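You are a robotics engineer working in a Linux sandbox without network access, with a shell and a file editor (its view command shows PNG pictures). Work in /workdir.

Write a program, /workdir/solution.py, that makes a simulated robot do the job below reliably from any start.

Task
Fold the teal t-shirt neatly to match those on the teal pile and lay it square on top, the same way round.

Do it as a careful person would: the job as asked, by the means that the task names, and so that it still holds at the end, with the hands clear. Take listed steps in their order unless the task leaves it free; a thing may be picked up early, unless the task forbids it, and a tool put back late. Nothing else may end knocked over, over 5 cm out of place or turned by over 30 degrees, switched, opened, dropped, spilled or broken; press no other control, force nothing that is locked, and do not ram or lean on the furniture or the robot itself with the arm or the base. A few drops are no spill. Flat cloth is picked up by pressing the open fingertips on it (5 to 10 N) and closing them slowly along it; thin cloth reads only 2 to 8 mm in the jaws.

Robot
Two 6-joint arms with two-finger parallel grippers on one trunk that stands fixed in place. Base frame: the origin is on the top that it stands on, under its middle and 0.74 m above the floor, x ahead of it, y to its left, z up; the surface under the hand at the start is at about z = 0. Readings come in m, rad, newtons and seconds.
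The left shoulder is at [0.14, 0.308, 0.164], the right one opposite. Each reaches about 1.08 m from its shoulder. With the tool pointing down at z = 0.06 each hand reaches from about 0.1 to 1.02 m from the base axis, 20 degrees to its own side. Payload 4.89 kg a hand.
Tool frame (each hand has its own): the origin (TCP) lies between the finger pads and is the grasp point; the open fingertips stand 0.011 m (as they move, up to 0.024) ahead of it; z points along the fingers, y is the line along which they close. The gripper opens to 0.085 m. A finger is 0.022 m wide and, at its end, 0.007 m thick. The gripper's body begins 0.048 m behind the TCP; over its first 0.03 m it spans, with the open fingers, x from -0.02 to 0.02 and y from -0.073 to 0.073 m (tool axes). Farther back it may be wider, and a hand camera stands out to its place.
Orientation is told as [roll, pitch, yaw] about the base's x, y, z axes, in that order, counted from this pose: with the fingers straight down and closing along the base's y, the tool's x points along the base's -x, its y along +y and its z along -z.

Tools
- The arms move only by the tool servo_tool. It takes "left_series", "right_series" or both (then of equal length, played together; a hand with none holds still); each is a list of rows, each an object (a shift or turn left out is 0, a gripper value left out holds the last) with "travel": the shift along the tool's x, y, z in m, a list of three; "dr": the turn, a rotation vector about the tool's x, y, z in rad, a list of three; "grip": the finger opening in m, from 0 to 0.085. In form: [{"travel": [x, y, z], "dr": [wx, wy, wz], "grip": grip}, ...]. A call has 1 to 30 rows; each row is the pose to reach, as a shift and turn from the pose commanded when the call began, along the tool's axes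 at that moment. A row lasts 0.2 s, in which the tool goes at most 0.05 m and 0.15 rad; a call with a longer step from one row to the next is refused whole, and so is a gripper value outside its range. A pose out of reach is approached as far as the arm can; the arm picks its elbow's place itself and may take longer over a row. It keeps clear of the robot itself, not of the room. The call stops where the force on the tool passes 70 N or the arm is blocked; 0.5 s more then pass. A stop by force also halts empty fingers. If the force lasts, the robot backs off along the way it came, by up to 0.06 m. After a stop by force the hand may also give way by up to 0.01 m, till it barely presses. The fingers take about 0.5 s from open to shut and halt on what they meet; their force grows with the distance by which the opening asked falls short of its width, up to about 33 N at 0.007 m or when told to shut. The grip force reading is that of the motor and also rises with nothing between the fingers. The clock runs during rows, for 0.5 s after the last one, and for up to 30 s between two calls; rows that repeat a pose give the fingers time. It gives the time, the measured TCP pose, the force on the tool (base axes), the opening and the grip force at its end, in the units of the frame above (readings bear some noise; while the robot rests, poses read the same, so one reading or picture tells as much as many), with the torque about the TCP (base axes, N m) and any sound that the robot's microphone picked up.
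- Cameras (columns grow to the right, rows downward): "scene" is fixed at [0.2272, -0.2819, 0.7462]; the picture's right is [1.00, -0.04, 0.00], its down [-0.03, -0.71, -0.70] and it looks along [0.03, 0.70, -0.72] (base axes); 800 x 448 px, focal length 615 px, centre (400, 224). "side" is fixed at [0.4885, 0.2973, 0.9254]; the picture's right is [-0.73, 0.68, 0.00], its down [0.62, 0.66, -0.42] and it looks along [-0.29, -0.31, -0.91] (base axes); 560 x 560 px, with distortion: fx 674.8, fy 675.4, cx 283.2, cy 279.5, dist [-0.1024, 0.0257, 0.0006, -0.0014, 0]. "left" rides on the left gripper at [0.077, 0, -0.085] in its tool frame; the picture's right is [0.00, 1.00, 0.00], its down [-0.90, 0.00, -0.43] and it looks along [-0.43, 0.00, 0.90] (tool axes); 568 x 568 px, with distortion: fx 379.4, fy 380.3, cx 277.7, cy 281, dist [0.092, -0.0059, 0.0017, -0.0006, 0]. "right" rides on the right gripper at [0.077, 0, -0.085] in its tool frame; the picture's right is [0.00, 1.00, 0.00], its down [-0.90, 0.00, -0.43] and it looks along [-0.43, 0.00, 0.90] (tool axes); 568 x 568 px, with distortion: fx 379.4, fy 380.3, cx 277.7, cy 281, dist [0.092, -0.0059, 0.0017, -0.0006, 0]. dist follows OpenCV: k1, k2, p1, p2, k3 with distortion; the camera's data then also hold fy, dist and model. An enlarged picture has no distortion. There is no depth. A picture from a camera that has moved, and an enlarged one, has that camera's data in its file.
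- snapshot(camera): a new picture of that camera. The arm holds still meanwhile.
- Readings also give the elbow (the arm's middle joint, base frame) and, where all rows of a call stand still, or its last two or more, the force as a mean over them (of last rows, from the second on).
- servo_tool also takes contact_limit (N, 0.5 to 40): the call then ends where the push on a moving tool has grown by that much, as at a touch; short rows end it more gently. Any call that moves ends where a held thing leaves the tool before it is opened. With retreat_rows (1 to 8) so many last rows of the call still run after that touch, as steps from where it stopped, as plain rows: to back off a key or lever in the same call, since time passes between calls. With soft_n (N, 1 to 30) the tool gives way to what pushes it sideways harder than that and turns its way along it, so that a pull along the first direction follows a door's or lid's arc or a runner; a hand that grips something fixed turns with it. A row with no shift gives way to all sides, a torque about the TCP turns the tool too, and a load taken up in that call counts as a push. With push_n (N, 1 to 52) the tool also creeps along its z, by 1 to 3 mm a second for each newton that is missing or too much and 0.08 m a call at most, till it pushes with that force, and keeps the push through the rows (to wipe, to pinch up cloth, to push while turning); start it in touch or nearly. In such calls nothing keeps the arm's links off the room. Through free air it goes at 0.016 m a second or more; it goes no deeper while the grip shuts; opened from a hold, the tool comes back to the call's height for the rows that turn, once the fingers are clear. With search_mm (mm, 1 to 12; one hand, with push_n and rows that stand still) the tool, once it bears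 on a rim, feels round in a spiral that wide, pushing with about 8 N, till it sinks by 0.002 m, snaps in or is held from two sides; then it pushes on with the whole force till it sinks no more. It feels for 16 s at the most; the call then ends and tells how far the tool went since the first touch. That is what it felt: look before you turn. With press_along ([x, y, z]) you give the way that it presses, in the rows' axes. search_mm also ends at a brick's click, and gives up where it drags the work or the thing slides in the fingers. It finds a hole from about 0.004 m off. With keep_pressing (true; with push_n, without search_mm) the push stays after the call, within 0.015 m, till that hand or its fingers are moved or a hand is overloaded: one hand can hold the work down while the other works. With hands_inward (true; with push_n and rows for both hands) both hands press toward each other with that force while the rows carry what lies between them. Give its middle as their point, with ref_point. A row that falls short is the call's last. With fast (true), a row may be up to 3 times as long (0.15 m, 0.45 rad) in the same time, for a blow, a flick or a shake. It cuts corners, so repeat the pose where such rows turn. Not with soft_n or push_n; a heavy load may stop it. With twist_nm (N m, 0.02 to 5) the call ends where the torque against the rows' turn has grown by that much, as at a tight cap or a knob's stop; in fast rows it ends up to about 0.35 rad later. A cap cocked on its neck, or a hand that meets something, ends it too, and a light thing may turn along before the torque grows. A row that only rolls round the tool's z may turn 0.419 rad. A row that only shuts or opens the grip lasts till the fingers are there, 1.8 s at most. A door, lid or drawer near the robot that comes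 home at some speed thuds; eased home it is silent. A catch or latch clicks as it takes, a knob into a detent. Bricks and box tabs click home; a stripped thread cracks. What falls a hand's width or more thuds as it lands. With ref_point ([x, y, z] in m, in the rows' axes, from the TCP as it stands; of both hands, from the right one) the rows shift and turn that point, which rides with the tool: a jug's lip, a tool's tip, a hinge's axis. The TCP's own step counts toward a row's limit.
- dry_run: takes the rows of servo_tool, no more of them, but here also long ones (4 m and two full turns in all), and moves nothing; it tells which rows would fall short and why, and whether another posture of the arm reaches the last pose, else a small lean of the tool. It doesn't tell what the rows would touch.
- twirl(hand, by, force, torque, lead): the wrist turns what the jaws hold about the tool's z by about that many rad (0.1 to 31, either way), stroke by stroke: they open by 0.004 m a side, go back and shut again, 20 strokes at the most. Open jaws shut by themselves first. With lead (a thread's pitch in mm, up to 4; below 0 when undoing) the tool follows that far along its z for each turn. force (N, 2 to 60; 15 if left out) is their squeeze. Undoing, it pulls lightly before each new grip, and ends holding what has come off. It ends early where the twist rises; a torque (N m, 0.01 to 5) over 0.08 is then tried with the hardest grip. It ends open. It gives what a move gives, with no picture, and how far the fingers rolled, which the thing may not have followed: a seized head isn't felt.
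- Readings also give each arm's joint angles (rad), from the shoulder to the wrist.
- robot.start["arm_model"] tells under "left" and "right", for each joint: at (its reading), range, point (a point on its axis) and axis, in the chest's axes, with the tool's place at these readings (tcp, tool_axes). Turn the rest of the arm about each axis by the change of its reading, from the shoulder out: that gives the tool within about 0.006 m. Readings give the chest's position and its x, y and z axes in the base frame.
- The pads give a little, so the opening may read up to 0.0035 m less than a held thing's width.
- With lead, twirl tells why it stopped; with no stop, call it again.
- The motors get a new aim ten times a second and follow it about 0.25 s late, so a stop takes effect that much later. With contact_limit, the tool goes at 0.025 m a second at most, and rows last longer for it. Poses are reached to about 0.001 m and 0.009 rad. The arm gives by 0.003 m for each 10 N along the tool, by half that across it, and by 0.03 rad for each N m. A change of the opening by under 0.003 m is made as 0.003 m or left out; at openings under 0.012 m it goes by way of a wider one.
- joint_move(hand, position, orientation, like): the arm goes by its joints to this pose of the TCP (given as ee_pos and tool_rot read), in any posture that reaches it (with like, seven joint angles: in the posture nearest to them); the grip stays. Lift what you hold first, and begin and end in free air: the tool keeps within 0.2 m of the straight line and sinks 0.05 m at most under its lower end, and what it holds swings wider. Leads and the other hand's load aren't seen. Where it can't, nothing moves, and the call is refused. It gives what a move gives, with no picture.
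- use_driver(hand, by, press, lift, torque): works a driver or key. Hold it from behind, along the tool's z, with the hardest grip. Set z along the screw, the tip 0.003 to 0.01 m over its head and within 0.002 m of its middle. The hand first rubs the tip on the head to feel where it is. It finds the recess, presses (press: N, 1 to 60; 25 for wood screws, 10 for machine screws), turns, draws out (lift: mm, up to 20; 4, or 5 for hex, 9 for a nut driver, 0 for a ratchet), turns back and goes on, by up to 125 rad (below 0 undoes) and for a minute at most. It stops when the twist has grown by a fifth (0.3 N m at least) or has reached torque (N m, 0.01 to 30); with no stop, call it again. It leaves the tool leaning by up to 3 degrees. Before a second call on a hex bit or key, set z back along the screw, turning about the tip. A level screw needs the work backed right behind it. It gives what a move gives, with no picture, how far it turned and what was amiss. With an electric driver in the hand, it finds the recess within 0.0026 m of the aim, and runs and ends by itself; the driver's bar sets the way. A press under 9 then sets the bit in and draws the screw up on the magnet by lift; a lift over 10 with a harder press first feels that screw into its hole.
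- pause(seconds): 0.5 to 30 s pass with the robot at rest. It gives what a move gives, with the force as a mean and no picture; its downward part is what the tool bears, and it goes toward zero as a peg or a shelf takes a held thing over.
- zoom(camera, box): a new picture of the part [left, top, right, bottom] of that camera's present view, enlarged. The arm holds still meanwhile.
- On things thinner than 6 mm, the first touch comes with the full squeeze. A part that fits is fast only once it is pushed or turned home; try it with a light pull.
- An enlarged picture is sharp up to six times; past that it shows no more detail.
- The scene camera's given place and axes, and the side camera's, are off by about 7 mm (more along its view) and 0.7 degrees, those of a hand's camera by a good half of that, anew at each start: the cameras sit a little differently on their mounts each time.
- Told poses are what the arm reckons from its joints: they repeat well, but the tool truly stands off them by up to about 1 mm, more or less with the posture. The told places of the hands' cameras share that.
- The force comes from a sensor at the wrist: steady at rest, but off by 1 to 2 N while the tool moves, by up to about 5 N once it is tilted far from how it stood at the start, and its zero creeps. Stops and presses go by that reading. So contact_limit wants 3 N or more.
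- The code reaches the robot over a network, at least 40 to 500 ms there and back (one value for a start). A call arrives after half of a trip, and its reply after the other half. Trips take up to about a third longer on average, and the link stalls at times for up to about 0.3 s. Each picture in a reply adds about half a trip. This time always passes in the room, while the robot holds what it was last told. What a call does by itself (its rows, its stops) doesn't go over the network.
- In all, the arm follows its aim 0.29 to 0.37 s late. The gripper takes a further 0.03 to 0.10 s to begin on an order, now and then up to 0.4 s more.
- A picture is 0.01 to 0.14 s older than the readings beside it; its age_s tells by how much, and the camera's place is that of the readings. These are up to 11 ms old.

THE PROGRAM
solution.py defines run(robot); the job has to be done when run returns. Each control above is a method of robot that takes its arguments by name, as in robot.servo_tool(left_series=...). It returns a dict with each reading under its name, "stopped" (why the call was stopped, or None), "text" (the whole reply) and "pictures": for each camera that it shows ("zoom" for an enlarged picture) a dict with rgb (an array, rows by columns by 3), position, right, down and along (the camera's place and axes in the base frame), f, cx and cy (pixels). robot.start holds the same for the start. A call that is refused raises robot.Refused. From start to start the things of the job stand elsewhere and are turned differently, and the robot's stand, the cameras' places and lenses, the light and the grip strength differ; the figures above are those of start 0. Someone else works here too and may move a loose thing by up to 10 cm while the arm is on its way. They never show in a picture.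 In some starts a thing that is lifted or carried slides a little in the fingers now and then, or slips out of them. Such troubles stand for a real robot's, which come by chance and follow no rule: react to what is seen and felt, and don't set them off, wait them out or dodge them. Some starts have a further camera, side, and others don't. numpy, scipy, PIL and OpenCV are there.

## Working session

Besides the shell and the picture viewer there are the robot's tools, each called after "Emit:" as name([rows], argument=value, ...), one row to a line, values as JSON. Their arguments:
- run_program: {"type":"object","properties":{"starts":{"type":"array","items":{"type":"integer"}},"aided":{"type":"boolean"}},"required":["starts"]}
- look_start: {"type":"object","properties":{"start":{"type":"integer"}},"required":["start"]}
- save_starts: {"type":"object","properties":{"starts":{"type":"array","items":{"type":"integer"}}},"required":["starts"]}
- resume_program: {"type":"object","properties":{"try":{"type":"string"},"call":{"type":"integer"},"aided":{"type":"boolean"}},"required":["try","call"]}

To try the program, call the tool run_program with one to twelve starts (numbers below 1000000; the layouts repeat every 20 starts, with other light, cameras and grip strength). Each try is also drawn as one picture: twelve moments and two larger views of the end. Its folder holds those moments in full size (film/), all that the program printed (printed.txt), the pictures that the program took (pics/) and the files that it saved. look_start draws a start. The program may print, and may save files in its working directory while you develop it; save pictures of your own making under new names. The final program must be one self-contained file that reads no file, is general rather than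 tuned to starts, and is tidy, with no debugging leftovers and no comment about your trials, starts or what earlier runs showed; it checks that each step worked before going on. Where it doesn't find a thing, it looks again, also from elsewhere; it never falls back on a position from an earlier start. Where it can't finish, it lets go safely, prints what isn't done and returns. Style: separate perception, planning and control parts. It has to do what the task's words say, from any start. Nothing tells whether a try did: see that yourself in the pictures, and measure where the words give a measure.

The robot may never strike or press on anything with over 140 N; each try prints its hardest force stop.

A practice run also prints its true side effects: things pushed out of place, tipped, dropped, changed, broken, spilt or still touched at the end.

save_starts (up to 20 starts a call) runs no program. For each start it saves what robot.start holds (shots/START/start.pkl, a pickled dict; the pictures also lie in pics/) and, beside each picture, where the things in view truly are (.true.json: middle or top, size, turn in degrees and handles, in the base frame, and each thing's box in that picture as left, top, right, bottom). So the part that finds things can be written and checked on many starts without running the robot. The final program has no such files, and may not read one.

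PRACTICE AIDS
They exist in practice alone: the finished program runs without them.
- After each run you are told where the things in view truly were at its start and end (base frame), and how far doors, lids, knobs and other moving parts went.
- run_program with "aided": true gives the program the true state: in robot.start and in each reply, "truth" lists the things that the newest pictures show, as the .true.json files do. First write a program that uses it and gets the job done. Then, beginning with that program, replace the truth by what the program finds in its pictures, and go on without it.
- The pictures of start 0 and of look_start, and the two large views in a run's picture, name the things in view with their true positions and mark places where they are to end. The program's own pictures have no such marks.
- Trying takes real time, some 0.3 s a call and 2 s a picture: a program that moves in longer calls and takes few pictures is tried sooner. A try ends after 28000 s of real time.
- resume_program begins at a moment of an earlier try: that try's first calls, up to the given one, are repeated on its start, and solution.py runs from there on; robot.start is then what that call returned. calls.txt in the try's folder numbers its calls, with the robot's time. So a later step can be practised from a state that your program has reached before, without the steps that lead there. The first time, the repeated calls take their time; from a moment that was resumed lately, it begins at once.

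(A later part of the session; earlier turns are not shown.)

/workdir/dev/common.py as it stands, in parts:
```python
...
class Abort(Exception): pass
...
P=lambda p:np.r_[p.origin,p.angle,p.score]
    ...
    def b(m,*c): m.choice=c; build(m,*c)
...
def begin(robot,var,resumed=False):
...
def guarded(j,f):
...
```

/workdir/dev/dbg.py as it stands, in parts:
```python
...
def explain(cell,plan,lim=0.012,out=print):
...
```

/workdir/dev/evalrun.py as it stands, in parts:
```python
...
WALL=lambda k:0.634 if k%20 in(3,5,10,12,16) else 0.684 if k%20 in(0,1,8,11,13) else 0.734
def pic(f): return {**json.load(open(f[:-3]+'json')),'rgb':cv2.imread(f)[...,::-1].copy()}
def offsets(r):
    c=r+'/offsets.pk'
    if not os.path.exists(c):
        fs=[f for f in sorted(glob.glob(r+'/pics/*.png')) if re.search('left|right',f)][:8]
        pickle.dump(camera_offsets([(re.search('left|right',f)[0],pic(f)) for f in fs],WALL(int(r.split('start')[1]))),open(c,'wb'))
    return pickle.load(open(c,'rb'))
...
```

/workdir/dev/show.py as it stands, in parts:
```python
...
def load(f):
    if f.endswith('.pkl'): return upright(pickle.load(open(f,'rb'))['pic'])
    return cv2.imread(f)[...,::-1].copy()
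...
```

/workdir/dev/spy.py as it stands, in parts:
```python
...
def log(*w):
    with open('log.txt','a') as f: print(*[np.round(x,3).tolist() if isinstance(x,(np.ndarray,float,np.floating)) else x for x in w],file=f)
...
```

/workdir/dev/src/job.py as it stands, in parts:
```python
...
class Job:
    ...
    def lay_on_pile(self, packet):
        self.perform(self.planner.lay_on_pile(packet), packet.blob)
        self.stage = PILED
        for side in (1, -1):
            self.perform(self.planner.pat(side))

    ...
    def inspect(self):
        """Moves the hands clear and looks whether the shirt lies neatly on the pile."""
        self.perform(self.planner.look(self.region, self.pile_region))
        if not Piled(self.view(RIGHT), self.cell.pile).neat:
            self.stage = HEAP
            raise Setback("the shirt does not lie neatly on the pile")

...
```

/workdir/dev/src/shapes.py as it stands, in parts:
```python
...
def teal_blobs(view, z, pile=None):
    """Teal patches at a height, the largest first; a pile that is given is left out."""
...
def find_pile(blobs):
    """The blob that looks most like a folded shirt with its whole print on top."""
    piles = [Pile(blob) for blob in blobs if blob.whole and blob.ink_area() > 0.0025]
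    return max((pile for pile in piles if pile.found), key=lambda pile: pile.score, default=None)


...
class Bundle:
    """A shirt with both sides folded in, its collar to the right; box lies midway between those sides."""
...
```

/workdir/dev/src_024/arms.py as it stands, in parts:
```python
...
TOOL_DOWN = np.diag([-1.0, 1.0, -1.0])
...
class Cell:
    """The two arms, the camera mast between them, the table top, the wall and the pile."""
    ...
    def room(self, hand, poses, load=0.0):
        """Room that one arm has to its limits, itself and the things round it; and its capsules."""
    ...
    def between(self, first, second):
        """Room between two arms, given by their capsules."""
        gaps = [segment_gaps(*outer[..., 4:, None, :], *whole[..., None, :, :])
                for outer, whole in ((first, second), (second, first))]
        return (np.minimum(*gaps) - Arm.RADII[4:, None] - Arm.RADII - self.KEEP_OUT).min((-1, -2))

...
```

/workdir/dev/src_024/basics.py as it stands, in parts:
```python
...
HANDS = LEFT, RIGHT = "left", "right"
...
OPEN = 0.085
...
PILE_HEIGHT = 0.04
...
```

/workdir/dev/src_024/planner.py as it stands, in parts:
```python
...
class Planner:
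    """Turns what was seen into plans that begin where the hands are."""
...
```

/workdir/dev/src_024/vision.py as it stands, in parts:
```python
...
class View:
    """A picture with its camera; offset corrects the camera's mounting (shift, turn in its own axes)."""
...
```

```bash
cd /workdir; cat dev/src/job.py
```

```text
from driver import *
# ======================================================================================================
# Control: the job
# ======================================================================================================

HEAP, HALF, STRIP, PACKET, PILED = range(5)


class Job:
    """Looks, decides what the shirt needs next, and has it done."""

    STEPS = 30
    EDGE_HEIGHTS = 0.005, 0.005, 0.007, 0.012, 0.012
    HANGING_YAWS = 0.35, 0.75, 0.1
    SPREAD_AREA = 0.07
    PLUCKING_PLACES = (0, -0.03), (0.05, 0.05), (-0.05, 0.05), (0.05, -0.07), (-0.05, -0.07)

    def __init__(self, robot):
        self.robot, self.driver = robot, Driver(robot)
        self.cell = Cell(robot.start, min(find_wall(View(robot.start["pictures"][h]) for h in HANDS), default=0.6))
        self.planner = Planner(self.cell, self.driver.poses, self.driver.can_follow)
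        self.region = np.array([[0.14, -0.1], [0.14, 0.5], [0.58, -0.1], [0.58, 0.5]])
        self.pile_region = np.array([[0.06, -0.55], [0.06, 0], [0.52, -0.55], [0.52, 0]])
        self.stage, self.offsets, self.shirt_seen = HEAP, None, False
        # How often in a row the shirt was picked up in vain, and whether the last step found no room
        self.misses, self.cramped = 0, False

    # Moving

    def perform(self, plan, blob=None):
        """Plays a plan. Before a pinch the cloth must still lie as in blob; shut fingers must hold some,
        and must not strain it."""
        for piece in plan.pieces:
            trouble = self.driver.play(piece.poses, **piece.options)
            if trouble:
                self.driver.back_off()
                raise Setback(trouble)
            for hand in HANDS:
                if piece.poses[hand][-1, GRIP] == 0 and not self.driver.holds(hand, piece.thickness):
                    raise Setback(f"the {hand} hand has no hold of the shirt")
            if self.driver.strained():
                raise Setback("the shirt is stretched too tight")
            for hand in piece.watch if blob else ():
                pose = self.driver.poses[hand]
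                if abs(pose[PITCH]) < 0.75 and blob.mismatch(self.view(hand), pose[:2]) > 0.5:
                    raise Setback("the shirt has moved")

    def let_go(self):
        """Frees both hands, laying down first whatever hangs from them."""
        high = [h for h in HANDS if self.driver.holds(h) and self.driver.poses[h][Z] > 0.12]
        try:
            if high:
                self.stage = HEAP
                self.perform(self.planner.put_down(high[0]))
            elif any(self.driver.poses[h][GRIP] < 0.03 for h in HANDS):
                self.perform(self.planner.open_hands())
        except (Setback, self.robot.Refused):
            self.driver.open_in_place()

    # Looking

    def picture(self, hand):
        return self.robot.snapshot(camera=hand)["pictures"][hand]

    def view(self, hand):
        return View(self.picture(hand), self.offsets[hand])

    def calibrate(self):
        """Finds how the hand cameras sit, and then the wall, from a few views of the table."""
        shots = [(hand, self.robot.start["pictures"][hand]) for hand in HANDS]
        for yaw, height in ((0.9, 0.3), (0, 0.55), (-0.9, 0.36)):
            self.perform(self.planner.glance(yaw, height))
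            shots += [(hand, self.picture(hand)) for hand in HANDS]
        self.offsets = camera_offsets(shots, self.cell.wall)
        walls = find_wall(View(picture, self.offsets[hand]) for hand, picture in shots)
        self.cell.wall = np.median(walls or self.cell.wall)

    def locate_pile(self, view):
        """Whether a view shows the pile. Where the shirt runs into its outline, it is enough that cloth
        covers its last place. Else the next look goes to the cloth that lies farthest to the right."""
        blobs = teal_blobs(view, PILE_HEIGHT - 0.005)
        pile = self.cell.pile = find_pile(blobs) or self.cell.pile
        if pile and any(blob.hull().inside(pile.world(rectangle(FOLDED, -0.03))).min() > 0 for blob in blobs):
            self.pile_region = pile.world(rectangle(FOLDED, 0.04))
            return True
        cloth = min(blobs, key=lambda blob: blob.centre[Y], default=None)
        if cloth and cloth.centre[Y] < -0.03:
            self.pile_region = cloth.surroundings(0.06)
        return False

    def shirt_in(self, view):
        blobs = teal_blobs(view, self.EDGE_HEIGHTS[self.stage], self.cell.pile) if self.cell.pile else []
        return blobs[0] if blobs else None

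    def survey(self):
        """Looks from above till the pile and the whole shirt are in view; returns the shirt's blob, if any.
        A shirt that is not on the table may cover the pile, so the pile then keeps its last place."""
        blob, stray, located, pile = None, None, False, self.cell.pile
        for shift in ((0, 0), (0, 0), (0, 0.15), (0, -0.15), (0.15, 0), (-0.1, 0)):
            try:
                plan = self.planner.look(self.region + ((0, 0) if blob else shift),
                                         self.pile_region + ((0, 0) if located else shift))
            except NoRoom:
                continue
            self.perform(plan)
            right = self.view(RIGHT)
            located = self.locate_pile(right)
            blob = self.shirt_in(self.view(LEFT))
            if blob:
                self.region = blob.surroundings(0.03 if blob.whole else 0.1)
                if blob.whole and located:
                    break
            else:
                stray = self.shirt_in(right) or stray
        if not self.cell.pile:
            raise Setback("the pile is not to be seen")
        if not blob and not stray:
            self.cell.pile = pile or self.cell.pile
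        return blob or stray

    # Steps

    def pluck(self, place, surface):
        """Lifts the shirt anyhow and lays it down anew on the free part of the table."""
        self.perform(self.planner.pluck(place, surface))
        self.misses = 0
        self.let_go()

    def take_off_pile(self):
        place = self.PLUCKING_PLACES[self.misses % len(self.PLUCKING_PLACES)]
        self.misses += 1
        self.pluck(self.cell.pile.world(place), PILE_HEIGHT)

    def hanging_tips(self, blob):
        """The tips to hang the shirt by, the best first."""
        if blob.area > self.SPREAD_AREA:
            tips = loose_tips(blob)
        else:
            aside = (0, 0.25 if blob.centre[Y] < 0.3 else -0.2)
            self.perform(self.planner.look(self.region, self.pile_region, aside))
            tips = flat_tips(blob, self.shirt_in(self.view(LEFT)) or blob)
        return [tip for tip in tips if not covers(self.cell.pile, tip.place, 0.04)][:3]

    def hang(self, blob):
        """Hangs the shirt by a sleeve if one shows, else by the most promising tip.
        After a miss it presses on that tip, and after another it turns to the next."""
        sleeve, (rank, again) = OpenSleeve(blob, with_collar=False), divmod(self.misses, 2)
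        self.misses += 1
        if sleeve.found and not rank:
            return self.perform(self.planner.hang(sleeve.tip, self.HANGING_YAWS[0], True, sleeve.side > 0), blob)
        tips = self.hanging_tips(blob)[rank:]
        if not tips:
            self.misses = 0
            self.pluck(blob.core(), 0.0)
            raise Setback("the shirt had no corner to take it by")
        flat = again or blob.area > self.SPREAD_AREA
        return self.perform(self.planner.hang(tips[0], self.HANGING_YAWS[0], flat), blob)

    def find_tail(self):
        """The corner of the hanging shirt that trails on the table; it is trailed anew till it lies open."""
        for yaw in (*self.HANGING_YAWS[1:], None):
            tail, x = self.shirt_in(self.view(LEFT)), self.driver.poses[RIGHT][X]
            if not tail or not tail.tips():
                raise Setback("no corner trails on the table")
            tip = max(tail.tips(), key=lambda tip: tip.place[Y] - 0.3 * abs(tip.place[X] - x))
            if yaw is None or Corner(tail, tip).open:
                return tip
            self.perform(self.planner.hang_again(yaw))

    def unfold(self, blob):
        """Opens the heap out between a sleeve and the opposite hem corner, and folds its far side."""
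        self.stage, self.cramped = HEAP, False
        self.hang(blob)
        self.perform(self.planner.take_tail(self.find_tail()))
        self.misses = 0
        if not 0.44 < self.driver.pull_taut() < 0.62:
            raise Setback("the hands do not hold opposite corners")
        self.perform(self.planner.lay_diagonal())
        blob = self.shirt_in(self.view(RIGHT))
        sleeve = blob and OpenSleeve(blob, with_collar=True)
        if not sleeve or not sleeve.found:
            raise Setback("the collar and a sleeve do not lie open")
        if sleeve.side < 0:
            raise Setback("the sleeve is in the wrong hand")
        self.fold_far_side(blob, sleeve.shirt, None, sleeve.side)

    def fold_far_side(self, blob, by_collar, by_hem, side):
        self.perform(self.planner.fold_far_side(by_collar, by_hem, side), blob)
        self.stage = HALF
        self.region = self.planner.layout().world([(-0.12, -0.03), (-0.12, 0.51), (0.2, 0.51), (0.3, 0.11)])

    def fold_near_side(self, blob, near, far):
        self.stage, self.region = STRIP, far.world(rectangle((FOLDED[0], LENGTH), 0.03) + (FOLDED[0] / 2, LENGTH / 2))
        self.perform(self.planner.fold_near_side(near, far), blob)

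    def fold_hem(self, strip):
        self.stage = PACKET
        self.region = strip.box.world(rectangle(FOLDED, 0.03) + (0, (FOLDED[1] - strip.size[1]) / 2))
        self.perform(self.planner.fold_hem(strip), strip.blob)

    def lay_on_pile(self, packet):
        self.perform(self.planner.lay_on_pile(packet), packet.blob)
        self.stage = PILED
        for side in (1, -1):
            self.perform(self.planner.pat(side))

    def advance(self, blob):
        """Does the next step for the shirt as it lies on the table."""
        if self.cramped:
            return self.unfold(blob)
        bundle, face_down = Bundle(blob), blob.ink_area() < 0.0006
        if self.stage >= PACKET and face_down and bundle.is_packet:
            return self.lay_on_pile(bundle)
        if self.stage >= STRIP and face_down and bundle.is_strip:
            return self.fold_hem(bundle)
        near = max((OpenSide(blob, side) for side in (1, -1)),
                   key=lambda near: near.found + near.shirt.score + 0.2 * (near.side > 0 and face_down))
        if not near.found or near.hem_to_the_right:
            return self.unfold(blob)
        far = FarCrease(blob, near) if self.stage >= HALF and face_down and near.side > 0 else None
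        if far and far.neat:
            return self.fold_near_side(blob, near, far.line)
        return self.fold_far_side(blob, near.collar, near.hem, near.side)

    def inspect(self):
        """Moves the hands clear and looks whether the shirt lies neatly on the pile."""
        self.perform(self.planner.look(self.region, self.pile_region))
        if not Piled(self.view(RIGHT), self.cell.pile).neat:
            self.stage = HEAP
            raise Setback("the shirt does not lie neatly on the pile")

    def step(self):
        """One step toward the end; True once the shirt lies neatly on the pile."""
        if self.offsets is None:
            self.calibrate()
        if self.stage == PILED:
            self.inspect()
            self.perform(self.planner.withdraw())
            return True
        blob = self.survey()
        if blob:
            self.shirt_seen = True
            self.advance(blob)
        elif self.shirt_seen:
            self.take_off_pile()
        else:
            raise Setback("the shirt is not to be seen")
        return False

    def work(self):
        for _ in range(self.STEPS):
            try:
                if self.step():
                    print("The shirt lies folded on the pile.")
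                    return
            except (Setback, self.robot.Refused) as trouble:
                print("Letting go and looking again:", trouble)
                self.cramped = isinstance(trouble, NoRoom)
                self.let_go()
        print("Not done: the shirt is not folded and laid on the pile.")


def run(robot):
    Job(robot).work()
```

```bash
cd /workdir; cat dev/src/moves.py; cat dev/allfake.sh; ls dev; cat dev/common.py | head -60
```

```text
from arms import *
# ======================================================================================================
# Planning: handling cloth
# ======================================================================================================

# anchor: where the inner finger holds the cloth still; angle: heading from there to the outer finger;
# thick: how high the cloth lies under the inner finger; press: force, or 0 for a light touch;
# surface: height of what the cloth lies on; bite: the least thickness that a good pinch has
Grasp = namedtuple("Grasp", "anchor angle opening thick press surface bite", defaults=(0.004, 0, 0.0, 0.0008))


def sag(height, length, friction=0.6):
    """By how much cloth that is dragged from a height falls short of its flat length."""
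    if height >= length:
        return length
    lifted = np.sqrt((1 + friction ** 2) * height ** 2 + 2 * friction * height * length) - friction * height
    scale = friction * (length - lifted)
    return lifted - scale * np.arcsinh(lifted / scale)


class Moves(Route):
    """The things that the hands do with cloth, as legs of a route."""

    HOVER = 0.11

    def __init__(self, cell, poses, first=None):
        """first names a hand that goes ahead of the other on ways through free air."""
        super().__init__(cell, poses)
        self.first = first

    def lean(self, hand, toward, amount, yaw=None):
        """Roll that points the fingers toward a heading."""
        return amount * np.sin(toward - (self.at(hand)[YAW] if yaw is None else yaw))

    def travel(self, goals):
        """Through free air."""
        low = [h for h in goals if self.at(h)[Z] < self.HOVER - 0.01 and "at" in goals[h]]
        if low:
            self.to({h: dict(z=self.HOVER, firm=1) for h in low}, step=0.06)
        for part in ([self.first], HANDS) if self.first in goals and len(goals) > 1 else (HANDS,):
            self.to({h: goals[h] for h in part if h in goals}, step=0.11, turn=0.36, curved=True)
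        return self

    def pinch(self, grasps, yaws, idle=None, pitches=None, firm=2):
        """Sets the fingertips on the cloth; the outer finger sweeps along it to the inner one.
        idle is the goal of a hand that does not pinch."""
        press, bite = max((grasp.press, grasp.bite) for grasp in grasps.values())
        skim = 0.0 if press else 0.0015

        def poses(shut, lift):
            goals = {}
            for hand, grasp in grasps.items():
                width = grasp.opening * (1 - shut)
                place = grasp.anchor + width / 2 * direction(grasp.angle)
                roll = self.lean(hand, grasp.angle, (skim - grasp.thick) / max(width, 0.025), yaws[hand])
                goals[hand] = dict(at=(*place, grasp.surface + (grasp.thick + skim) / 2 + lift), roll=roll,
                                   pitch=pitches[hand] if pitches else 0, yaw=yaws[hand], firm=firm,
                                   grip=width if width > 0.012 else 0)
            return goals

        above = poses(0, self.HOVER)
        if len(grasps) == 2 and np.linalg.norm(grasps[LEFT].anchor - grasps[RIGHT].anchor) < 0.2:
            self.travel({h: {**above[h], "at": np.add(above[h]["at"], (0, side * 0.06, 0.04))}
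                         for h, side in zip(HANDS, (1, -1))})
        self.travel({**(idle or {}), **above}).wait().cut(watch=tuple(grasps))
        self.to(poses(0, 0.025), rows=2).to(poses(0, 0.02)).to(poses(0, 0.004)).cut()
        self.to(poses(0, 0), rows=4 if press else 2)
        for shut in np.linspace(0, 1, 7)[1:]:
            self.to(poses(shut, 0))
        self.to(poses(1, 0.0002))
        if press:
            self.cut(options={"push_n": press}, thickness=bite)
        return self.to(poses(1, 0.002)).to(poses(1, 0.012))

    def release(self, headings, stroke=0.03, pleat=None, dip=-0.004):
        """Opens so that each hand's held edge falls toward its heading, and strokes it down.
        pleat names a hand that holds a pleat instead: it keeps its lean and does not stroke."""
        ways = {h: np.r_[direction(away), 0] for h, away in headings.items()}
        rolls = {h: self.at(h)[ROLL] * (np.ones(2) if h == pleat else np.array([0.3, 0])) for h in ways}
        strokes = {h: 0.005 * way if h == pleat else stroke * way - (0, 0, dip) for h, way in ways.items()}
        self.to({h: dict(at=self.at(h)[:3] + 0.02 * way + (0, 0, 0.003), grip=0.04, load=0, roll=rolls[h][0])
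                 for h, way in ways.items()}, rows=2)
        self.to({h: dict(at=self.at(h)[:3] + 0.003 * way) for h, way in ways.items()})
        self.to({h: dict(at=self.at(h)[:3] + strokes[h], roll=rolls[h][1]) for h in ways}, rows=2)
        return self.to({h: dict(z=self.at(h)[Z] + 0.05) for h in ways}, rows=2)

    def drag(self, ends, lengths, way, heights, lag, leans, rows, surface=0.0):
        """Lowers hanging cloth along a heading. Laid flat, it would have the hands at ends; it touches
        down lag short of that. heights gives each hand's first and last height, leans the first and last lean."""
        for share in np.linspace(0, 1, rows + 1)[1:]:
            goals = {}
            for hand, (top, bottom) in heights.items():
                z = bottom + (top - bottom) * (1 - share) ** 1.3
                short = sag(z, lengths[hand]) + lag * (1 - share)
                goals[hand] = dict(at=(*(ends[hand] - short * direction(way)), surface + z), load=z * (share < 0.5),
                                   roll=self.lean(hand, way, np.interp(share, (0, 1), leans)))
            self.to(goals, step=0.07)
        return self

    def fold(self, ends, toward, rows, lean):
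        """Swings held edges over to their ends and lets go; toward is the heading from there to the crease."""
        starts = {h: self.at(h)[:3].copy() for h in ends}
        for angle in np.linspace(0, np.pi, rows + 1)[1:]:
            share, goals = (1 - np.cos(angle)) / 2, {}
            for hand, end in ends.items():
                span = end - starts[hand]
                arch = 0.85 * max(np.linalg.norm(span[:2]) / 2 - 0.01, 0) * np.sin(angle)
                goals[hand] = dict(at=starts[hand] + share * span + (0, 0, arch),
                                   roll=self.lean(hand, toward, lean * angle / np.pi))
            self.to(goals, step=0.07)
        return self.wait().cut().release(dict.fromkeys(ends, toward + np.pi))
#!/bin/bash
# allfake.sh module starts...
m=$1; shift; cd /workdir/dev
printf "%s\n" "$@" | OMP_NUM_THREADS=1 xargs -P2 -n1 python fake.py $m >/dev/null
for k in "$@"; do echo "== $k $(grep -E '^  plan' /tmp/f_start$k/log.txt | awk '$6<0.012 || $4>60 {printf "%s:%s/%s", $2,$4,$6; for(i=7;i<=NF-2;i++) printf " %s",$i; printf " | "}') $(grep -E 'END|ABORT|Error|SETBACK' /tmp/f_start$k/log.txt | cut -c1-80 | tr '\n' ' ')"; grep why /tmp/f_start$k/log.txt | grep -v ^start | cut -c7-190 | head -${WHY:-4}; done
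__pycache__
allfake.sh
build.py
calib.py
chk_pile2.py
chk_piled.py
chk_sleeve.py
chk_sleeve2.py
chk_tips3.py
cloth
common.py
dbg.py
drops.py
ed.py
edges.py
evalrun.py
exp16.py
exp18.py
exp19.py
expv.py
fake.py
finalgap.py
fitcal.py
groups.py
halves.py
heaptip.py
hemtrack.py
hemworld.py
kin.py
lays.py
m0.png
m1.png
m2.png
m3.png
mont.py
old
ov.py
piled.py
piletrack.py
plain.py
seq.py
seq2.py
seq3.py
shift.py
show.py
solution_020.py
solution_024.py
spy.py
src
src_005
src_008
src_009
src_011
src_013
src_015
src_019
src_020
src_024
stages.py
stereo.py
strips.py
tmp.py
tops.py
tops2.py
tops3.py
tops4.py
truth.py
v.png
v1.png
"""dev scaffolding: logs what the job sees and plans"""
import sys,time,traceback,pickle,os,inspect
sys.path[:0]=['/workdir/dev','/workdir/dev/src']
import job,moves,planner,shapes,arms,numpy as np
from job import *
from spy import Spy,log
from dbg import explain
OPT={}; J=[None]; SET=[0]
class Abort(Exception): pass
def after(cls,name,f):
    orig=getattr(cls,name)
    def g(self,*a,**k):
        r=orig(self,*a,**k); f(self,r,*a); return r
    setattr(cls,name,g)
P=lambda p:np.r_[p.origin,p.angle,p.score]
after(Corner,'__init__',lambda s,r,b,t:log('  # tail',t.place,t.angle,np.array([s.square,*s.seams,s.creases]),s.open))
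after(OpenSleeve,'__init__',lambda s,r,*a:log('  # sleeve',P(s.shirt),s.side))
after(OpenSide,'__init__',lambda s,r,*a:log('  # side',s.side,s.found,np.array([s.shirt.score,s.collar.score,s.sleeve.score,s.hem.score])))
after(FarCrease,'__init__',lambda s,r,*a:log('  # crease',s.errors,s.neat,P(s.line)))
after(Bundle,'__init__',lambda s,r,b:log('  # bundle stage',J[0].stage,P(s.box),s.size,s.is_strip,s.is_packet,'ink',b.ink_area()))
after(Piled,'__init__',lambda s,r,*a:log('  # piled',s.neat,s.overhang,s.likeness))
after(Blob,'mismatch',lambda s,r,*a:r>0.15 and log('  # mismatch',r))
after(Driver,'pull_taut',lambda s,r:log('  # taut',r))
after(Job,'survey',lambda s,r:log('  # pile',P(s.cell.pile)))
def calibrated(s,r): s.robot.offsets=s.offsets; log('  # offsets',s.offsets[LEFT]*1000,s.offsets[RIGHT]*1000,'wall',s.cell.wall)
after(Job,'calibrate',calibrated)
after(Cell,'plan',lambda s,r,route:setattr(r,'choice',route.choice))
_choose=Planner.choose
def choose(self,build,*choices,**k):
    name=inspect.stack(0)[1].function
    if J[0].robot.t>OPT.get('tmax',300): raise Abort('out of time')
    def b(m,*c): m.choice=c; build(m,*c)
    if name in os.environ.get('B','').split(','):
        R=[]
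        for c in itertools.product(*choices):
            m=Moves(self.cell,self.poses,k.get('first')); b(m,*c); R.append(self.cell.plan(m))
        for p in sorted(R,key=lambda p:p.cost)[:int(os.environ.get('N',4))]:
            print('cand',p.choice,'cost %.0f margin %.3f'%(p.cost,p.margin)); explain(self.cell,p,float(os.environ.get('LIM',0.012)))
    plan=_choose(self,b,*choices,**k)
    if name!='look' or plan.margin<0.015:
        low=lambda h:plan.poses[h][(plan.poses[h][:,GRIP]==0)|(plan.poses[h][:,Z]<0.04)][:,PITCH]
        log('  plan',name,'cost %.0f margin %.3f'%(plan.cost,plan.margin),str(plan.choice).replace(' ',''),*[h[0]+'%.1f..%.1f'%(low(h)[0],low(h)[-1]) for h in HANDS if len(low(h))],'cpu %.1f'%time.process_time())
    if plan.margin<OPT.get('why',0.003): explain(self.cell,plan,OPT.get('why',0.003),log)
    return plan
Planner.choose=choose
_picture=Job.picture
def picture(self,hand):
    for f in inspect.stack(0)[1:6]:
        t={'calibrate':'cal','perform':'near','survey':'pile' if hand==RIGHT else f'shirt{self.stage}','hanging_tips':'aside','find_tail':'tail','unfold':'diag','inspect':'piled','guarded':'fail','peek':'oblique'}.get(f.function)
        if t: self.robot.tag=t; break
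    return _picture(self,hand)
Job.picture=picture
_let_go=Job.let_go
def let_go(self):
    log('  # SETBACK',sys.exc_info()[1]); SET[0]+=1
    if SET[0]>OPT.get('setbacks',2): raise Abort('too many setbacks')
    _let_go(self)
Job.let_go=let_go
def peek(j):
    pile=j.cell.pile; left=np.r_[Planner.PARKS[LEFT][1],OPEN]
```

View /workdir/runs/024_start4015/film/08_139s.png

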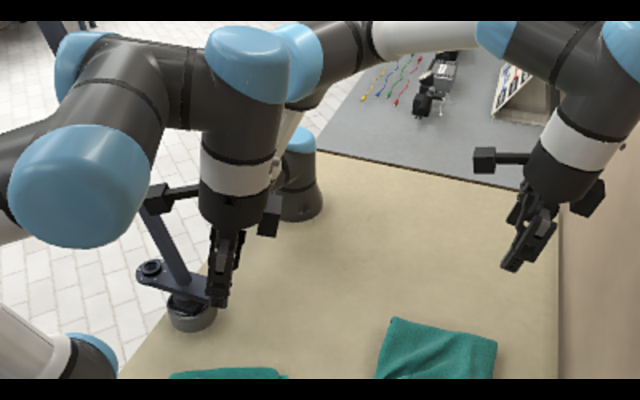

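```bash
cd /workdir; cat dev/dbg.py; cat dev/fake.py; cat dev/evalrun.py; cat runs/024_start4015/pics/094_left.json; sed -n 60,120p dev/common.py; cat dev/spy.py; cat dev/plain.py
```

```text
from arms import *
def explain(cell,plan,lim=0.012,out=print):
    P={h:np.vstack([p.poses[h] for p in plan.pieces]) for h in HANDS}
    E={h:cell.arms[h].solve(P[h]) for h in HANDS}
    for h,o in(HANDS,HANDS[::-1]):
        room,ends=cell.room(h,P[h]); rad=Arm.RADII
        G=segment_gaps(*ends[:,:,4:,None],*E[o][1][:,:,None])-rad[4:,None]-rad-cell.KEEP_OUT; b=G.min((1,2))
        worst=np.minimum(room,b); bad=np.where(worst<lim)[0]
        for grp in np.split(bad,np.where(np.diff(bad)>1)[0]+1):
            if not len(grp): continue
            i=grp[worst[grp].argmin()]; a,c=np.unravel_index(G[i].argmin(),G[i].shape)
            pl=(cell._from_pile(np.linspace(*ends[:,i,5:],3))-rad[5:]).min(0) if cell.pile else np.ones(1)
            out('      why',h,'%d-%d/%d'%(grp[0],grp[-1],len(room)),np.round(P[h][i],2),'room %.3f slack %.2f wall %.3f pile %.3f(%d) between %.3f (%d,%d)'%(room[i],E[h][0][i],(cell.wall-ends[:,i,:,0].max(0)-rad).min(),pl.min(),pl.argmin()+5,b[i],a+4,c))
"""kinematic stand-in for the robot with drawn pictures of an ideal shirt"""
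import sys,os,pickle,json,glob,numpy as np,cv2
sys.path[:0]=['/workdir/dev','/workdir/dev/src']
from arms import *
class Refused(Exception): pass
PILES={0:(0.231,-0.193,-65),1:(0.285,-0.275,-70),2:(0.359,-0.25,-118),3:(0.276,-0.252,-80),4:(0.31,-0.231,-91),5:(0.302,-0.407,-94),6:(0.297,-0.156,-64),7:(0.317,-0.326,-72),8:(0.22,-0.18,-93),9:(0.318,-0.351,-117),10:(0.216,-0.146,-84),11:(0.292,-0.238,-99),12:(0.34,-0.42,-95),13:(0.281,-0.236,-66),14:(0.304,-0.284,-109),15:(0.185,-0.202,-68),16:(0.3,-0.27,-90),17:(0.22,-0.141,-107),18:(0.422,-0.403,-62),19:(0.267,-0.168,-83)}
class Fake:
    Refused=Refused; fake=True
    def __init__(s,k):
        k%=20; s.k=k; s.start=pickle.load(open(f'/workdir/shots/{k}/start.pkl','rb')); s.t=0
        s.p={h:np.array(s.start[h+'_ee_pos']) for h in HANDS}; s.R={h:tool_axes(s.start[h+'_tool_rot']) for h in HANDS}; s.o={h:.085 for h in HANDS}
        s.heap=None
        for f in glob.glob(f'/workdir/shots/{k}/pics/*.true.json'):
            for t in json.load(open(f))['things']:
                if t['name']=='teal t-shirt': s.heap=t
        s.released={}
    def servo_tool(s,left_series=None,right_series=None,fast=False,**k):
        for h,rows in(('left',left_series),('right',right_series)):
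            if rows is None: continue
            assert len(rows)<=30; n=len(rows); p0,R0=s.p[h],s.R[h]
            for r in rows[:12 if 'contact_limit' in k else None]:
                p=p0+R0@r['travel']; R=R0@Rotation.from_rotvec(r['dr']).as_matrix(); m=3 if fast else 1
                assert np.linalg.norm(p-s.p[h])<=0.05*m and Rotation.from_matrix(s.R[h].T@R).magnitude()<=0.15*m
                if s.o[h]==0 and r.get('grip',0)>0: s.released[h]=s.p[h]+0.024*s.R[h][:,2]
                s.p[h],s.R[h]=p,R; s.o[h]=r.get('grip',s.o[h])
        s.t+=0.2*n+0.8
        r={'stopped':'contact' if 'contact_limit' in k else None,'text':'','time':round(s.t,1)}
        for h in HANDS:
            r[h+'_ee_pos']=s.p[h].tolist(); r[h+'_tool_rot']=Rotation.from_matrix(s.R[h]@TOOL_DOWN).as_euler('xyz').tolist()
            r[h+'_opening']=max(0.006,round(s.o[h],3)); r[h+'_contact_force']=[0,0,0]
        return r
    def dry_run(s,**k): return {'text':'every row is in reach'}
    def shape(s):
        tips={h:(s.p[h]+0.024*s.R[h][:,2])[:2] for h in HANDS}; t=s.tag; w=FOLDED[0]/2
        if t in('shirt0','aside','cal') or not s.job.cell.pile:
            if s.heap: c,S=np.array(s.heap['centre'][:2]),np.array(s.heap['own_corners'][3][:2])
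            else: c,S=np.array([.3,.15]),np.array([.25,.29])
            a=heading(S-c); return [c+(np.linalg.norm(S-c)+0.013 if i==0 else 0.09)*direction(a+i*np.pi/6) for i in range(12)]
        if t=='tail': return tips['right']+np.array([[.01,.40],[.07,.3],[.08,.1],[-.08,.1],[-.06,.32]])
        if t=='diag':
            S1,H2=s.released['right'][:2],tips['left']; a=heading(H2-S1)-np.arctan2(.17+.26,.45-.125)
            P=Placement(S1+(-0.222,0.114),0.77)
            return P.world([(-.273,.112),(-.163,.045)]+COLLAR+SLEEVE+FLANK[:2])
        if t in('pile','piled','oblique'): return [(9,9),(9.1,9),(9,9.1)]
        g=s.job.planner.layout() if not hasattr(s,'g') else s.g; s.g=g
        if t=='shirt1': return g.world([(-w,.028)]+COLLAR+SLEEVE+FLANK[:2]+[(-w,LENGTH)])
        L=LENGTH if t=='shirt2' else 0.24
        return g.world([(-w,.02),(-.058,0),(.058,0),(w,.02),(w,L),(-w,L)])
    def snapshot(s,camera):
        p=dict(s.start['pictures'][camera]); R=s.R[camera]
        p.update(position=s.p[camera]+R@(.077,0,-.085),right=R@(0,1,0),down=R@(-.903,0,-.43),along=R@(-.43,0,.903)); im=np.zeros((568,568,3),np.uint8); im[:]=(170,160,130); p['rgb']=im
        v=View(p)
        def draw(poly,z,col): poly=traced(list(poly)+[poly[0]]); cv2.fillPoly(im,[np.int32(v.project(np.c_[poly,np.full(len(poly),z)])*16)],col,shift=4)
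        x,y,a=PILES[s.k]; P=Placement((x,y),np.radians(a-90))
        draw(P.world(rectangle((.2,.232))),.035,(30,110,105)); draw(P.world(rectangle((.08,.05))+(0,.07)),.035,(200,200,190))
        if s.tag not in('pile','piled'): draw(np.array(s.shape()),.005,(30,110,105))
        return {'pictures':{camera:p}}
PILES.update({12:(0.341,-0.41,-103),16:(0.285,-0.274,-64),8:(0.22,-0.18,-100)})
if __name__=='__main__':
    import importlib; m=importlib.import_module(sys.argv[1])
    for k in map(int,sys.argv[2:]):
        os.system(f'rm -rf /tmp/f_start{k}'); os.makedirs(f'/tmp/f_start{k}'); os.chdir(f'/tmp/f_start{k}'); m.run(Fake(k))
"""evalrun.py N rundirs: end state in the true pile's frame; works from the saved pictures alone"""
import sys,pickle,cv2,numpy as np,re,os,glob,json
sys.path[:0]=['/workdir/dev','/workdir/dev/src']
from shapes import *
from tops import montage
PILES={0:(0.231,-0.193,-65),1:(0.285,-0.275,-70),2:(0.359,-0.25,-118),3:(0.276,-0.252,-80),4:(0.31,-0.231,-91),5:(0.302,-0.407,-94),6:(0.297,-0.156,-64),7:(0.317,-0.326,-72),8:(0.222,-0.179,-100),9:(0.318,-0.351,-117),10:(0.216,-0.146,-84),11:(0.292,-0.238,-99),12:(0.341,-0.41,-104),13:(0.281,-0.236,-66),14:(0.304,-0.284,-109),15:(0.185,-0.202,-68),16:(0.285,-0.274,-64),17:(0.22,-0.141,-107),18:(0.422,-0.403,-62),19:(0.267,-0.168,-83)}
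WALL=lambda k:0.634 if k%20 in(3,5,10,12,16) else 0.684 if k%20 in(0,1,8,11,13) else 0.734
def pic(f): return {**json.load(open(f[:-3]+'json')),'rgb':cv2.imread(f)[...,::-1].copy()}
def offsets(r):
    c=r+'/offsets.pk'
    if not os.path.exists(c):
        fs=[f for f in sorted(glob.glob(r+'/pics/*.png')) if re.search('left|right',f)][:8]
        pickle.dump(camera_offsets([(re.search('left|right',f)[0],pic(f)) for f in fs],WALL(int(r.split('start')[1]))),open(c,'wb'))
    return pickle.load(open(c,'rb'))
def img(r,z=0.058,c=0.0009):
    k=int(r.split('start')[1]); x,y,a=PILES[k%20]; P=Placement((x,y),np.radians(a-90)); pk=sorted(glob.glob(r+'/*piled.pkl')); T=None
    if pk:
        d=pickle.load(open(pk[-1],'rb')); v=View(d['pic'],d['offset']); T=[s for s in d['truth'] or [] if s['name']=='teal t-shirt']
    else: v=View(pic(sorted(glob.glob(r+'/pics/*right.png'))[-1]),offsets(r)[RIGHT])
    u,dd=np.meshgrid(np.arange(-.15,.15,c),np.arange(-.165,.165,c))
    px=v.project(np.dstack([P.world(np.stack([u,dd],-1)),np.full_like(u,z)])).astype(np.float32)
    im=cv2.remap(v.rgb,px[...,0],px[...,1],cv2.INTER_CUBIC); I=lambda p:(int((p[0]+.15)/c),int((p[1]+.165)/c))
    cv2.rectangle(im,I((-.1075,-.122)),I((.1075,.122)),(255,255,0),1)
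    cv2.putText(im,r.split('/')[-1].replace('start','s'),(3,14),0,0.45,(255,0,0),1)
    B=[b for b in teal_blobs(v,z) if b.inside([P.origin])>0]
    if B:
        q=P.local(B[0].contour); box,size=B[0].hull().box(P.angle)
        out=np.round(1000*(np.r_[-q.min(0),q.max(0)]-[.1075,.122]*2)).astype(int)
        print(r[5:],'size',np.round(1000*np.ptp(q,axis=0)).astype(int),'out L,collar,R,fold',out,'turn %.0f'%np.degrees(wrap(box.angle-P.angle)),'fill %.2f'%B[0].box(P.angle)[0].score,end=' ')
        if T:
            s=T[0]; q=P.local(np.array(s['corners'])[:,:2]); own=P.local(np.array(s['own_corners'][:2]+[s['neck']])[:,:2])
            print('| true',np.round(1000*(np.r_[-q.min(0),q.max(0)]-[.1075,.122]*2)).astype(int),'neck',np.round(1000*own[2]).astype(int),'hem',np.round(1000*(own[:2,1]-own[2,1])).astype(int),'z',s['top_z'],end='')
            for p in q: cv2.circle(im,I(p),3,(255,0,0),1)
        print()
    return im
if __name__=='__main__': montage([img(f) for f in sys.argv[2:]],int(sys.argv[1]))
{"position": [0.3207, -0.0852, 0.1742], "right": [-0.0138, 0.9961, 0.0874], "down": [0.6474, -0.0577, 0.7599], "along": [0.7621, 0.067, -0.6441], "f": 379.4, "cx": 277.7, "cy": 281.0, "fy": 380.3, "dist": [0.092, -0.0059, 0.0017, -0.0006, 0], "model": "radial", "age_s": 0.028}    pile=j.cell.pile; left=np.r_[Planner.PARKS[LEFT][1],OPEN]
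    for shift in ((0,0.05),(0,-0.05),(0.07,0)):
        v=j.planner.viewpoint(RIGHT,pile.world(rectangle(FOLDED,0.02)),left,shift=shift,lowest=0.4)
        try: j.perform(j.planner.choose(lambda m:m.travel({RIGHT:v,LEFT:dict(at=left,firm=1)}).wait())); j.picture(RIGHT)
        except Setback as e: log('peek',e)
def begin(robot,var,resumed=False):
    s=Spy(robot); v=var(s.k) if callable(var) else var.get(s.k,{}); OPT.clear(); OPT.update(v); SET[0]=0; log('start',s.k,v,time.strftime('%H:%M:%S'))
    for k,x in v.items():
        for c in (Planner,Job):
            if k.isupper() and hasattr(c,k): setattr(c,k,x)
    if resumed:
        st=pickle.load(open(f'/workdir/shots/{s.k%20}/start.pkl','rb')); s.start={**st,**{a:b for a,b in robot.start.items() if a!='pictures'}}
    j=J[0]=job.Job(s)
    if getattr(robot,'fake',None) is True: robot.job=j; OPT.update(setbacks=0,peek=False); Blob.mismatch=lambda *a:0
    log('wall',j.cell.wall); return j,s
def guarded(j,f):
    try:
        f(); log('END stage',j.stage,'t',j.robot.t,'setbacks',SET[0])
        if OPT.get('peek') and j.stage==PILED: OPT['tmax']=9999; peek(j)
    except (job.Setback,Abort) as e:
        log('ABORT',e); print('abort',e)
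        for h in job.HANDS: j.picture(h)
    except Exception: log(traceback.format_exc()); print('crash')
"""development wrapper round the robot: logs calls to log.txt, keeps the truth, pickles pictures"""
import time,os,pickle,numpy as np
def log(*w):
    with open('log.txt','a') as f: print(*[np.round(x,3).tolist() if isinstance(x,(np.ndarray,float,np.floating)) else x for x in w],file=f)
class Spy:
    def __init__(s,robot):
        s.r=robot; s.start=robot.start; s.Refused=robot.Refused; s.n=0; s.t=robot.start.get('time',0); s.truth=robot.start.get('truth'); s.tag='pic'
        s.k=int(os.getcwd().split('start')[-1].split('_')[0]); s.last=robot.start; s.offsets={}
    def shirt(s):
        for t in s.truth or []:
            if t['name']=='teal t-shirt': return t
    def __getattr__(s,name):
        def f(**k):
            t=time.time(); s.n+=1
            if getattr(s.r,'fake',None) is True: s.r.tag=s.tag
            r=getattr(s.r,name)(**k)
            if r.get('truth'): s.truth=r['truth']
            msg=f"[{s.n} {name[:5]}] {time.time()-t:.0f}s"
            if 'left_ee_pos' in r:
                n=len(k.get('left_series') or k.get('right_series') or [])
                msg+=f" n{n} sim {r['time']-s.t:.1f} t={r['time']} "+' '.join(f"{h[0]} {np.round(r[h+'_ee_pos'],3).tolist()} {np.round(r[h+'_tool_rot'],1).tolist()} F{r[h+'_contact_force']} o{r[h+'_opening']}" for h in('left','right')).replace(', ',',')
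                s.t=r['time']; s.last=r
                if r['stopped']: msg+='\n     !! STOP '+r['stopped'][:160]
                for l in r['text'].split('\n'):
                    if 'out of reach' in l or 'sound' in l or 'heard' in l: msg+='\n     !! '+l[:200]
            if name=='dry_run': msg+=' '+r['text'][:200].replace('\n',' | ')
            for c,p in r.get('pictures',{}).items():
                pickle.dump({'pic':p,'offset':s.offsets.get(c,np.zeros(6)),'truth':r.get('truth'),'reading':{a:b for a,b in s.last.items() if a not in('pictures',)}},open(f'{s.n:03d}_{s.tag}.pkl','wb')); msg+=f' {s.tag}'
                sh=s.shirt()
                if sh and r.get('truth'): msg+=' '+str({a:b for a,b in sh.items() if a not in('name','box','corners')}).replace(', ',',').replace("'",'')
            log(msg)
            return r
        return f
from common import *
def run(robot):
    j,s=begin(robot,lambda k:{'tmax':300,'setbacks':2,'peek':False,'why':0.008})
    guarded(j,j.work)
```

```bash
cd /workdir; cat > dev/replan.py <<'EOF'
"""replan.py run leftpic rightpic : rebuild the lay plan from two look pictures"""
from common import *
from evalrun import pic,offsets,WALL
def pose(p):
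    A=np.array([p['right'],p['down'],p['along']]).T
    R=A@np.linalg.inv(Planner.CAMERA_AXES); u,_,vt=np.linalg.svd(R); R=u@vt
    t=np.array(p['position'])-R@(.077,0,-.085)
    return np.r_[t,Rotation.from_matrix(R@TOOL_DOWN).as_euler('xyz'),OPEN]
def setup(r,l,rr):
    k=int(r.split('start')[1]); off=offsets(r)
    L,R=pic(f'{r}/pics/{l}_left.png'),pic(f'{r}/pics/{rr}_right.png')
    st=pickle.load(open(f'/workdir/shots/{k%20}/start.pkl','rb'))
    cell=Cell(st,WALL(k)); cell.pile=find_pile(teal_blobs(View(R,off[RIGHT]),PILE_HEIGHT-0.005))
    blob=teal_blobs(View(L,off[LEFT]),0.012,cell.pile)[0]
    poses={LEFT:pose(L),RIGHT:pose(R)}
    return cell,poses,blob
if __name__=='__main__':
    r=sys.argv[1]
    for f in sorted(glob.glob(r+'/pics/*t.png')) if 0 else []: pass
    cell,poses,blob=setup(*sys.argv[1:4])
    np.set_printoptions(precision=3,suppress=True,linewidth=200)
    print(poses)
    class X: pass
    J[0]=X(); J[0].robot=X(); J[0].robot.t=0; J[0].stage=3
    n=[0]
    def cf(p): n[0]+=1; print('can_follow',p.choice,p.cost,p.margin); return True
    plan=Planner(cell,poses,cf).lay_on_pile(Bundle(blob))
    print(plan.choice,plan.cost,plan.margin); explain(cell,plan,0.03)
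    for h in HANDS: print(h); print(plan.pieces[0].poses[h])
    pickle.dump((cell,poses,plan.poses),open('/tmp/plan.pk','wb'))
EOF
cd dev; python - <<'EOF'
import json,glob,sys,numpy as np
sys.argv=['x']
from replan import *
np.set_printoptions(precision=3,suppress=True,linewidth=200)
for f in sorted(glob.glob('/workdir/runs/024_start4015/pics/0[5-9]*t.png')): print(f[-14:],pose(pic(f)))
EOF
```

```text
/051_right.png [ 0.243 -0.181  0.411 -0.006  0.203  0.348  0.085]
s/053_left.png [0.483 0.123 0.513 0.    0.202 0.002 0.085]
s/055_left.png [ 0.339  0.324  0.136  0.059  0.197 -1.546  0.085]
/056_right.png [ 0.249  0.004  0.132 -0.058  0.006  1.599  0.085]
/063_right.png [ 0.239 -0.18   0.411 -0.008  0.203  0.348  0.085]
s/064_left.png [ 0.563  0.115  0.413 -0.002  0.203 -0.002  0.085]
s/070_left.png [ 0.559  0.363  0.135 -0.103  0.203  0.046  0.085]
/071_right.png [ 0.405  0.348  0.131 -0.102 -0.39   0.45   0.085]
/078_right.png [ 0.237 -0.182  0.411 -0.002  0.206  0.349  0.085]
s/079_left.png [ 0.569  0.001  0.409 -0.     0.198 -0.     0.085]
/087_right.png [ 0.24  -0.179  0.418  0.007  0.226  0.339  0.085]
s/088_left.png [ 0.566  0.012  0.414  0.003  0.179 -0.019  0.085]
s/094_left.png [ 0.426 -0.08   0.129  0.096 -0.422 -0.026  0.085]
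/095_right.png [ 0.586 -0.085  0.126  0.091  0.123 -0.015  0.085]
```

```bash
cd /workdir/dev; cd /tmp; python /workdir/dev/replan.py /workdir/runs/024_start4015 079 078; cat log.txt | tail -5
```

```text
{'left': array([ 0.569,  0.001,  0.409, -0.   ,  0.198, -0.   ,  0.085]), 'right': array([ 0.237, -0.182,  0.411, -0.002,  0.206,  0.349,  0.085])}
can_follow (0, (0.4, 0.45), 1, 0.4) 61.897547419039 0.014867700913135239
(0, (0.4, 0.45), 1, 0.4) 61.897547419039 0.014867700913135239
      why left 1-2/63 [ 0.46 -0.02  0.23  0.07 -0.1  -0.    0.08] room 0.111 slack 0.74 wall 0.209 pile 0.247(9) between 0.023 (8,8)
      why left 4-4/63 [ 0.42 -0.08  0.13  0.09 -0.3  -0.01  0.07] room 0.104 slack 0.71 wall 0.275 pile 0.137(10) between 0.028 (10,10)
      why left 6-62/63 [ 0.22 -0.09  0.09 -0.45 -0.4  -1.21  0.  ] room 0.029 slack 0.59 wall 0.375 pile 0.029(9) between 0.020 (10,10)
      why right 1-2/63 [ 0.51 -0.15  0.23  0.07  0.3   0.08  0.08] room 0.102 slack 0.74 wall 0.102 pile 0.248(9) between 0.023 (8,8)
      why right 4-4/63 [ 0.59 -0.08  0.13  0.09  0.2  -0.01  0.07] room 0.043 slack 0.74 wall 0.043 pile 0.280(9) between 0.028 (10,10)
      why right 6-62/63 [ 0.11 -0.31  0.26 -0.4  -0.2  -1.21  0.  ] room 0.015 slack 0.27 wall 0.498 pile 0.203(9) between 0.021 (10,10)
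left
[[ 0.535 -0.005  0.349  0.024  0.1   -0.002  0.082]
 [ 0.5   -0.012  0.288  0.047  0.    -0.003  0.08 ]
 [ 0.463 -0.017  0.229  0.071 -0.1   -0.004  0.077]
 [ 0.426 -0.021  0.17   0.095 -0.2   -0.006  0.074]
 [ 0.424 -0.081  0.13   0.095 -0.3   -0.006  0.074]
 [ 0.423 -0.081  0.131  0.095 -0.4   -0.006  0.074]]
right
[[ 0.332 -0.166  0.351  0.022  0.2    0.26   0.082]
 [ 0.422 -0.156  0.291  0.046  0.2    0.172  0.08 ]
 [ 0.51  -0.148  0.231  0.07   0.3    0.083  0.077]
 [ 0.591 -0.142  0.17   0.095  0.2   -0.006  0.074]
 [ 0.591 -0.082  0.13   0.095  0.2   -0.006  0.074]
 [ 0.59  -0.082  0.129  0.095  0.1   -0.006  0.074]]
  # bundle stage 3 [0.509, 0.012, 1.565, 0.886] [0.224, 0.251] False True ink 0.0
  plan lay_on_pile cost 62 margin 0.015 (0,(0.4,0.45),1,0.4) l-0.4..-0.4 r-0.1..-0.2 cpu 12.8
```

```bash
cd /workdir/dev; cat > sweep.py <<'EOF'
"""sweep.py starts: fake runs, reporting where the room between rows is less than at rows"""
from common import *
def dense(P,n=6):
    t=np.arange((len(P)-1)*n+1)/n
    return np.array([np.interp(t,np.arange(len(P)),c) for c in P.T]).T
def swept(cell,poses):
    D={h:dense(poses[h]) for h in HANDS}; r={h:cell.room(h,D[h]) for h in HANDS}
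    return cell.between(r[LEFT][1],r[RIGHT][1]),np.minimum(r[LEFT][0],r[RIGHT][0])
_c=Planner.choose
def choose(self,build,*c,**k):
    plan=_c(self,build,*c,**k); b,a=swept(self.cell,plan.poses)
    log('  SW',inspect.stack(0)[1].function,'rows b %.3f a %.3f  swept b %.3f a %.3f at %.1f %.1f'%(b[6::6].min(),a[6::6].min(),b[1:].min(),a[1:].min(),b.argmin()/6,a.argmin()/6),'cost %.0f'%plan.cost)
    return plan
Planner.choose=choose
def run(robot):
    j,s=begin(robot,lambda k:{'tmax':300,'setbacks':2,'peek':False,'why':-1})
    guarded(j,j.work)
EOF
nproc; time (seq 0 19 | OMP_NUM_THREADS=1 xargs -P2 -n1 python fake.py sweep >/dev/null); for k in $(seq 0 19); do echo "== $k $(grep -E 'END|ABORT|Error|SETBACK' /tmp/f_start$k/log.txt | cut -c1-80 | tr '\n' ' ')"; grep SW /tmp/f_start$k/log.txt | awk '$10<0.008 || $12<0.008'; done
```

```text
2
== 0 END stage 4 t 142.6 setbacks 0 
== 1 END stage 4 t 145.0 setbacks 0 
== 2 END stage 4 t 141.4 setbacks 0 
== 3 END stage 4 t 152.4 setbacks 0 
== 4 END stage 4 t 141.8 setbacks 0 
== 5 END stage 4 t 155.2 setbacks 0 
  SW look rows b 0.233 a 0.019  swept b 0.233 a -0.009 at 3.0 0.0 cost 3
== 6 END stage 4 t 141.2 setbacks 0 
  SW lay_on_pile rows b 0.024 a 0.003  swept b 0.013 a 0.003 at 2.3 32.0 cost 37
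== 7 END stage 4 t 143.2 setbacks 0 
== 8 END stage 4 t 143.6 setbacks 0 
  SW lay_on_pile rows b 0.021 a 0.012  swept b -0.000 a 0.012 at 2.5 47.0 cost 58
== 9 END stage 4 t 142.4 setbacks 0 
== 10 END stage 4 t 143.6 setbacks 0 
  SW fold_hem rows b 0.007 a 0.009  swept b 0.007 a 0.009 at 7.0 21.0 cost 208
== 11 END stage 4 t 142.4 setbacks 0 
== 12 END stage 4 t 144.2 setbacks 0 
== 13 END stage 4 t 143.2 setbacks 0 
== 14 END stage 4 t 144.0 setbacks 0 
== 15 END stage 4 t 145.0 setbacks 0 
  SW lay_on_pile rows b 0.021 a 0.015  swept b -0.019 a 0.015 at 2.5 45.0 cost 57
== 16 END stage 4 t 143.2 setbacks 0 
== 17 END stage 4 t 141.4 setbacks 0 
  SW lay_on_pile rows b 0.020 a 0.023  swept b 0.003 a 0.023 at 2.5 14.0 cost 37
== 18 END stage 4 t 141.8 setbacks 0 
== 19 END stage 4 t 141.0 setbacks 0 
real	5m51.515s
user	11m3.033s
sys	0m11.396s
```

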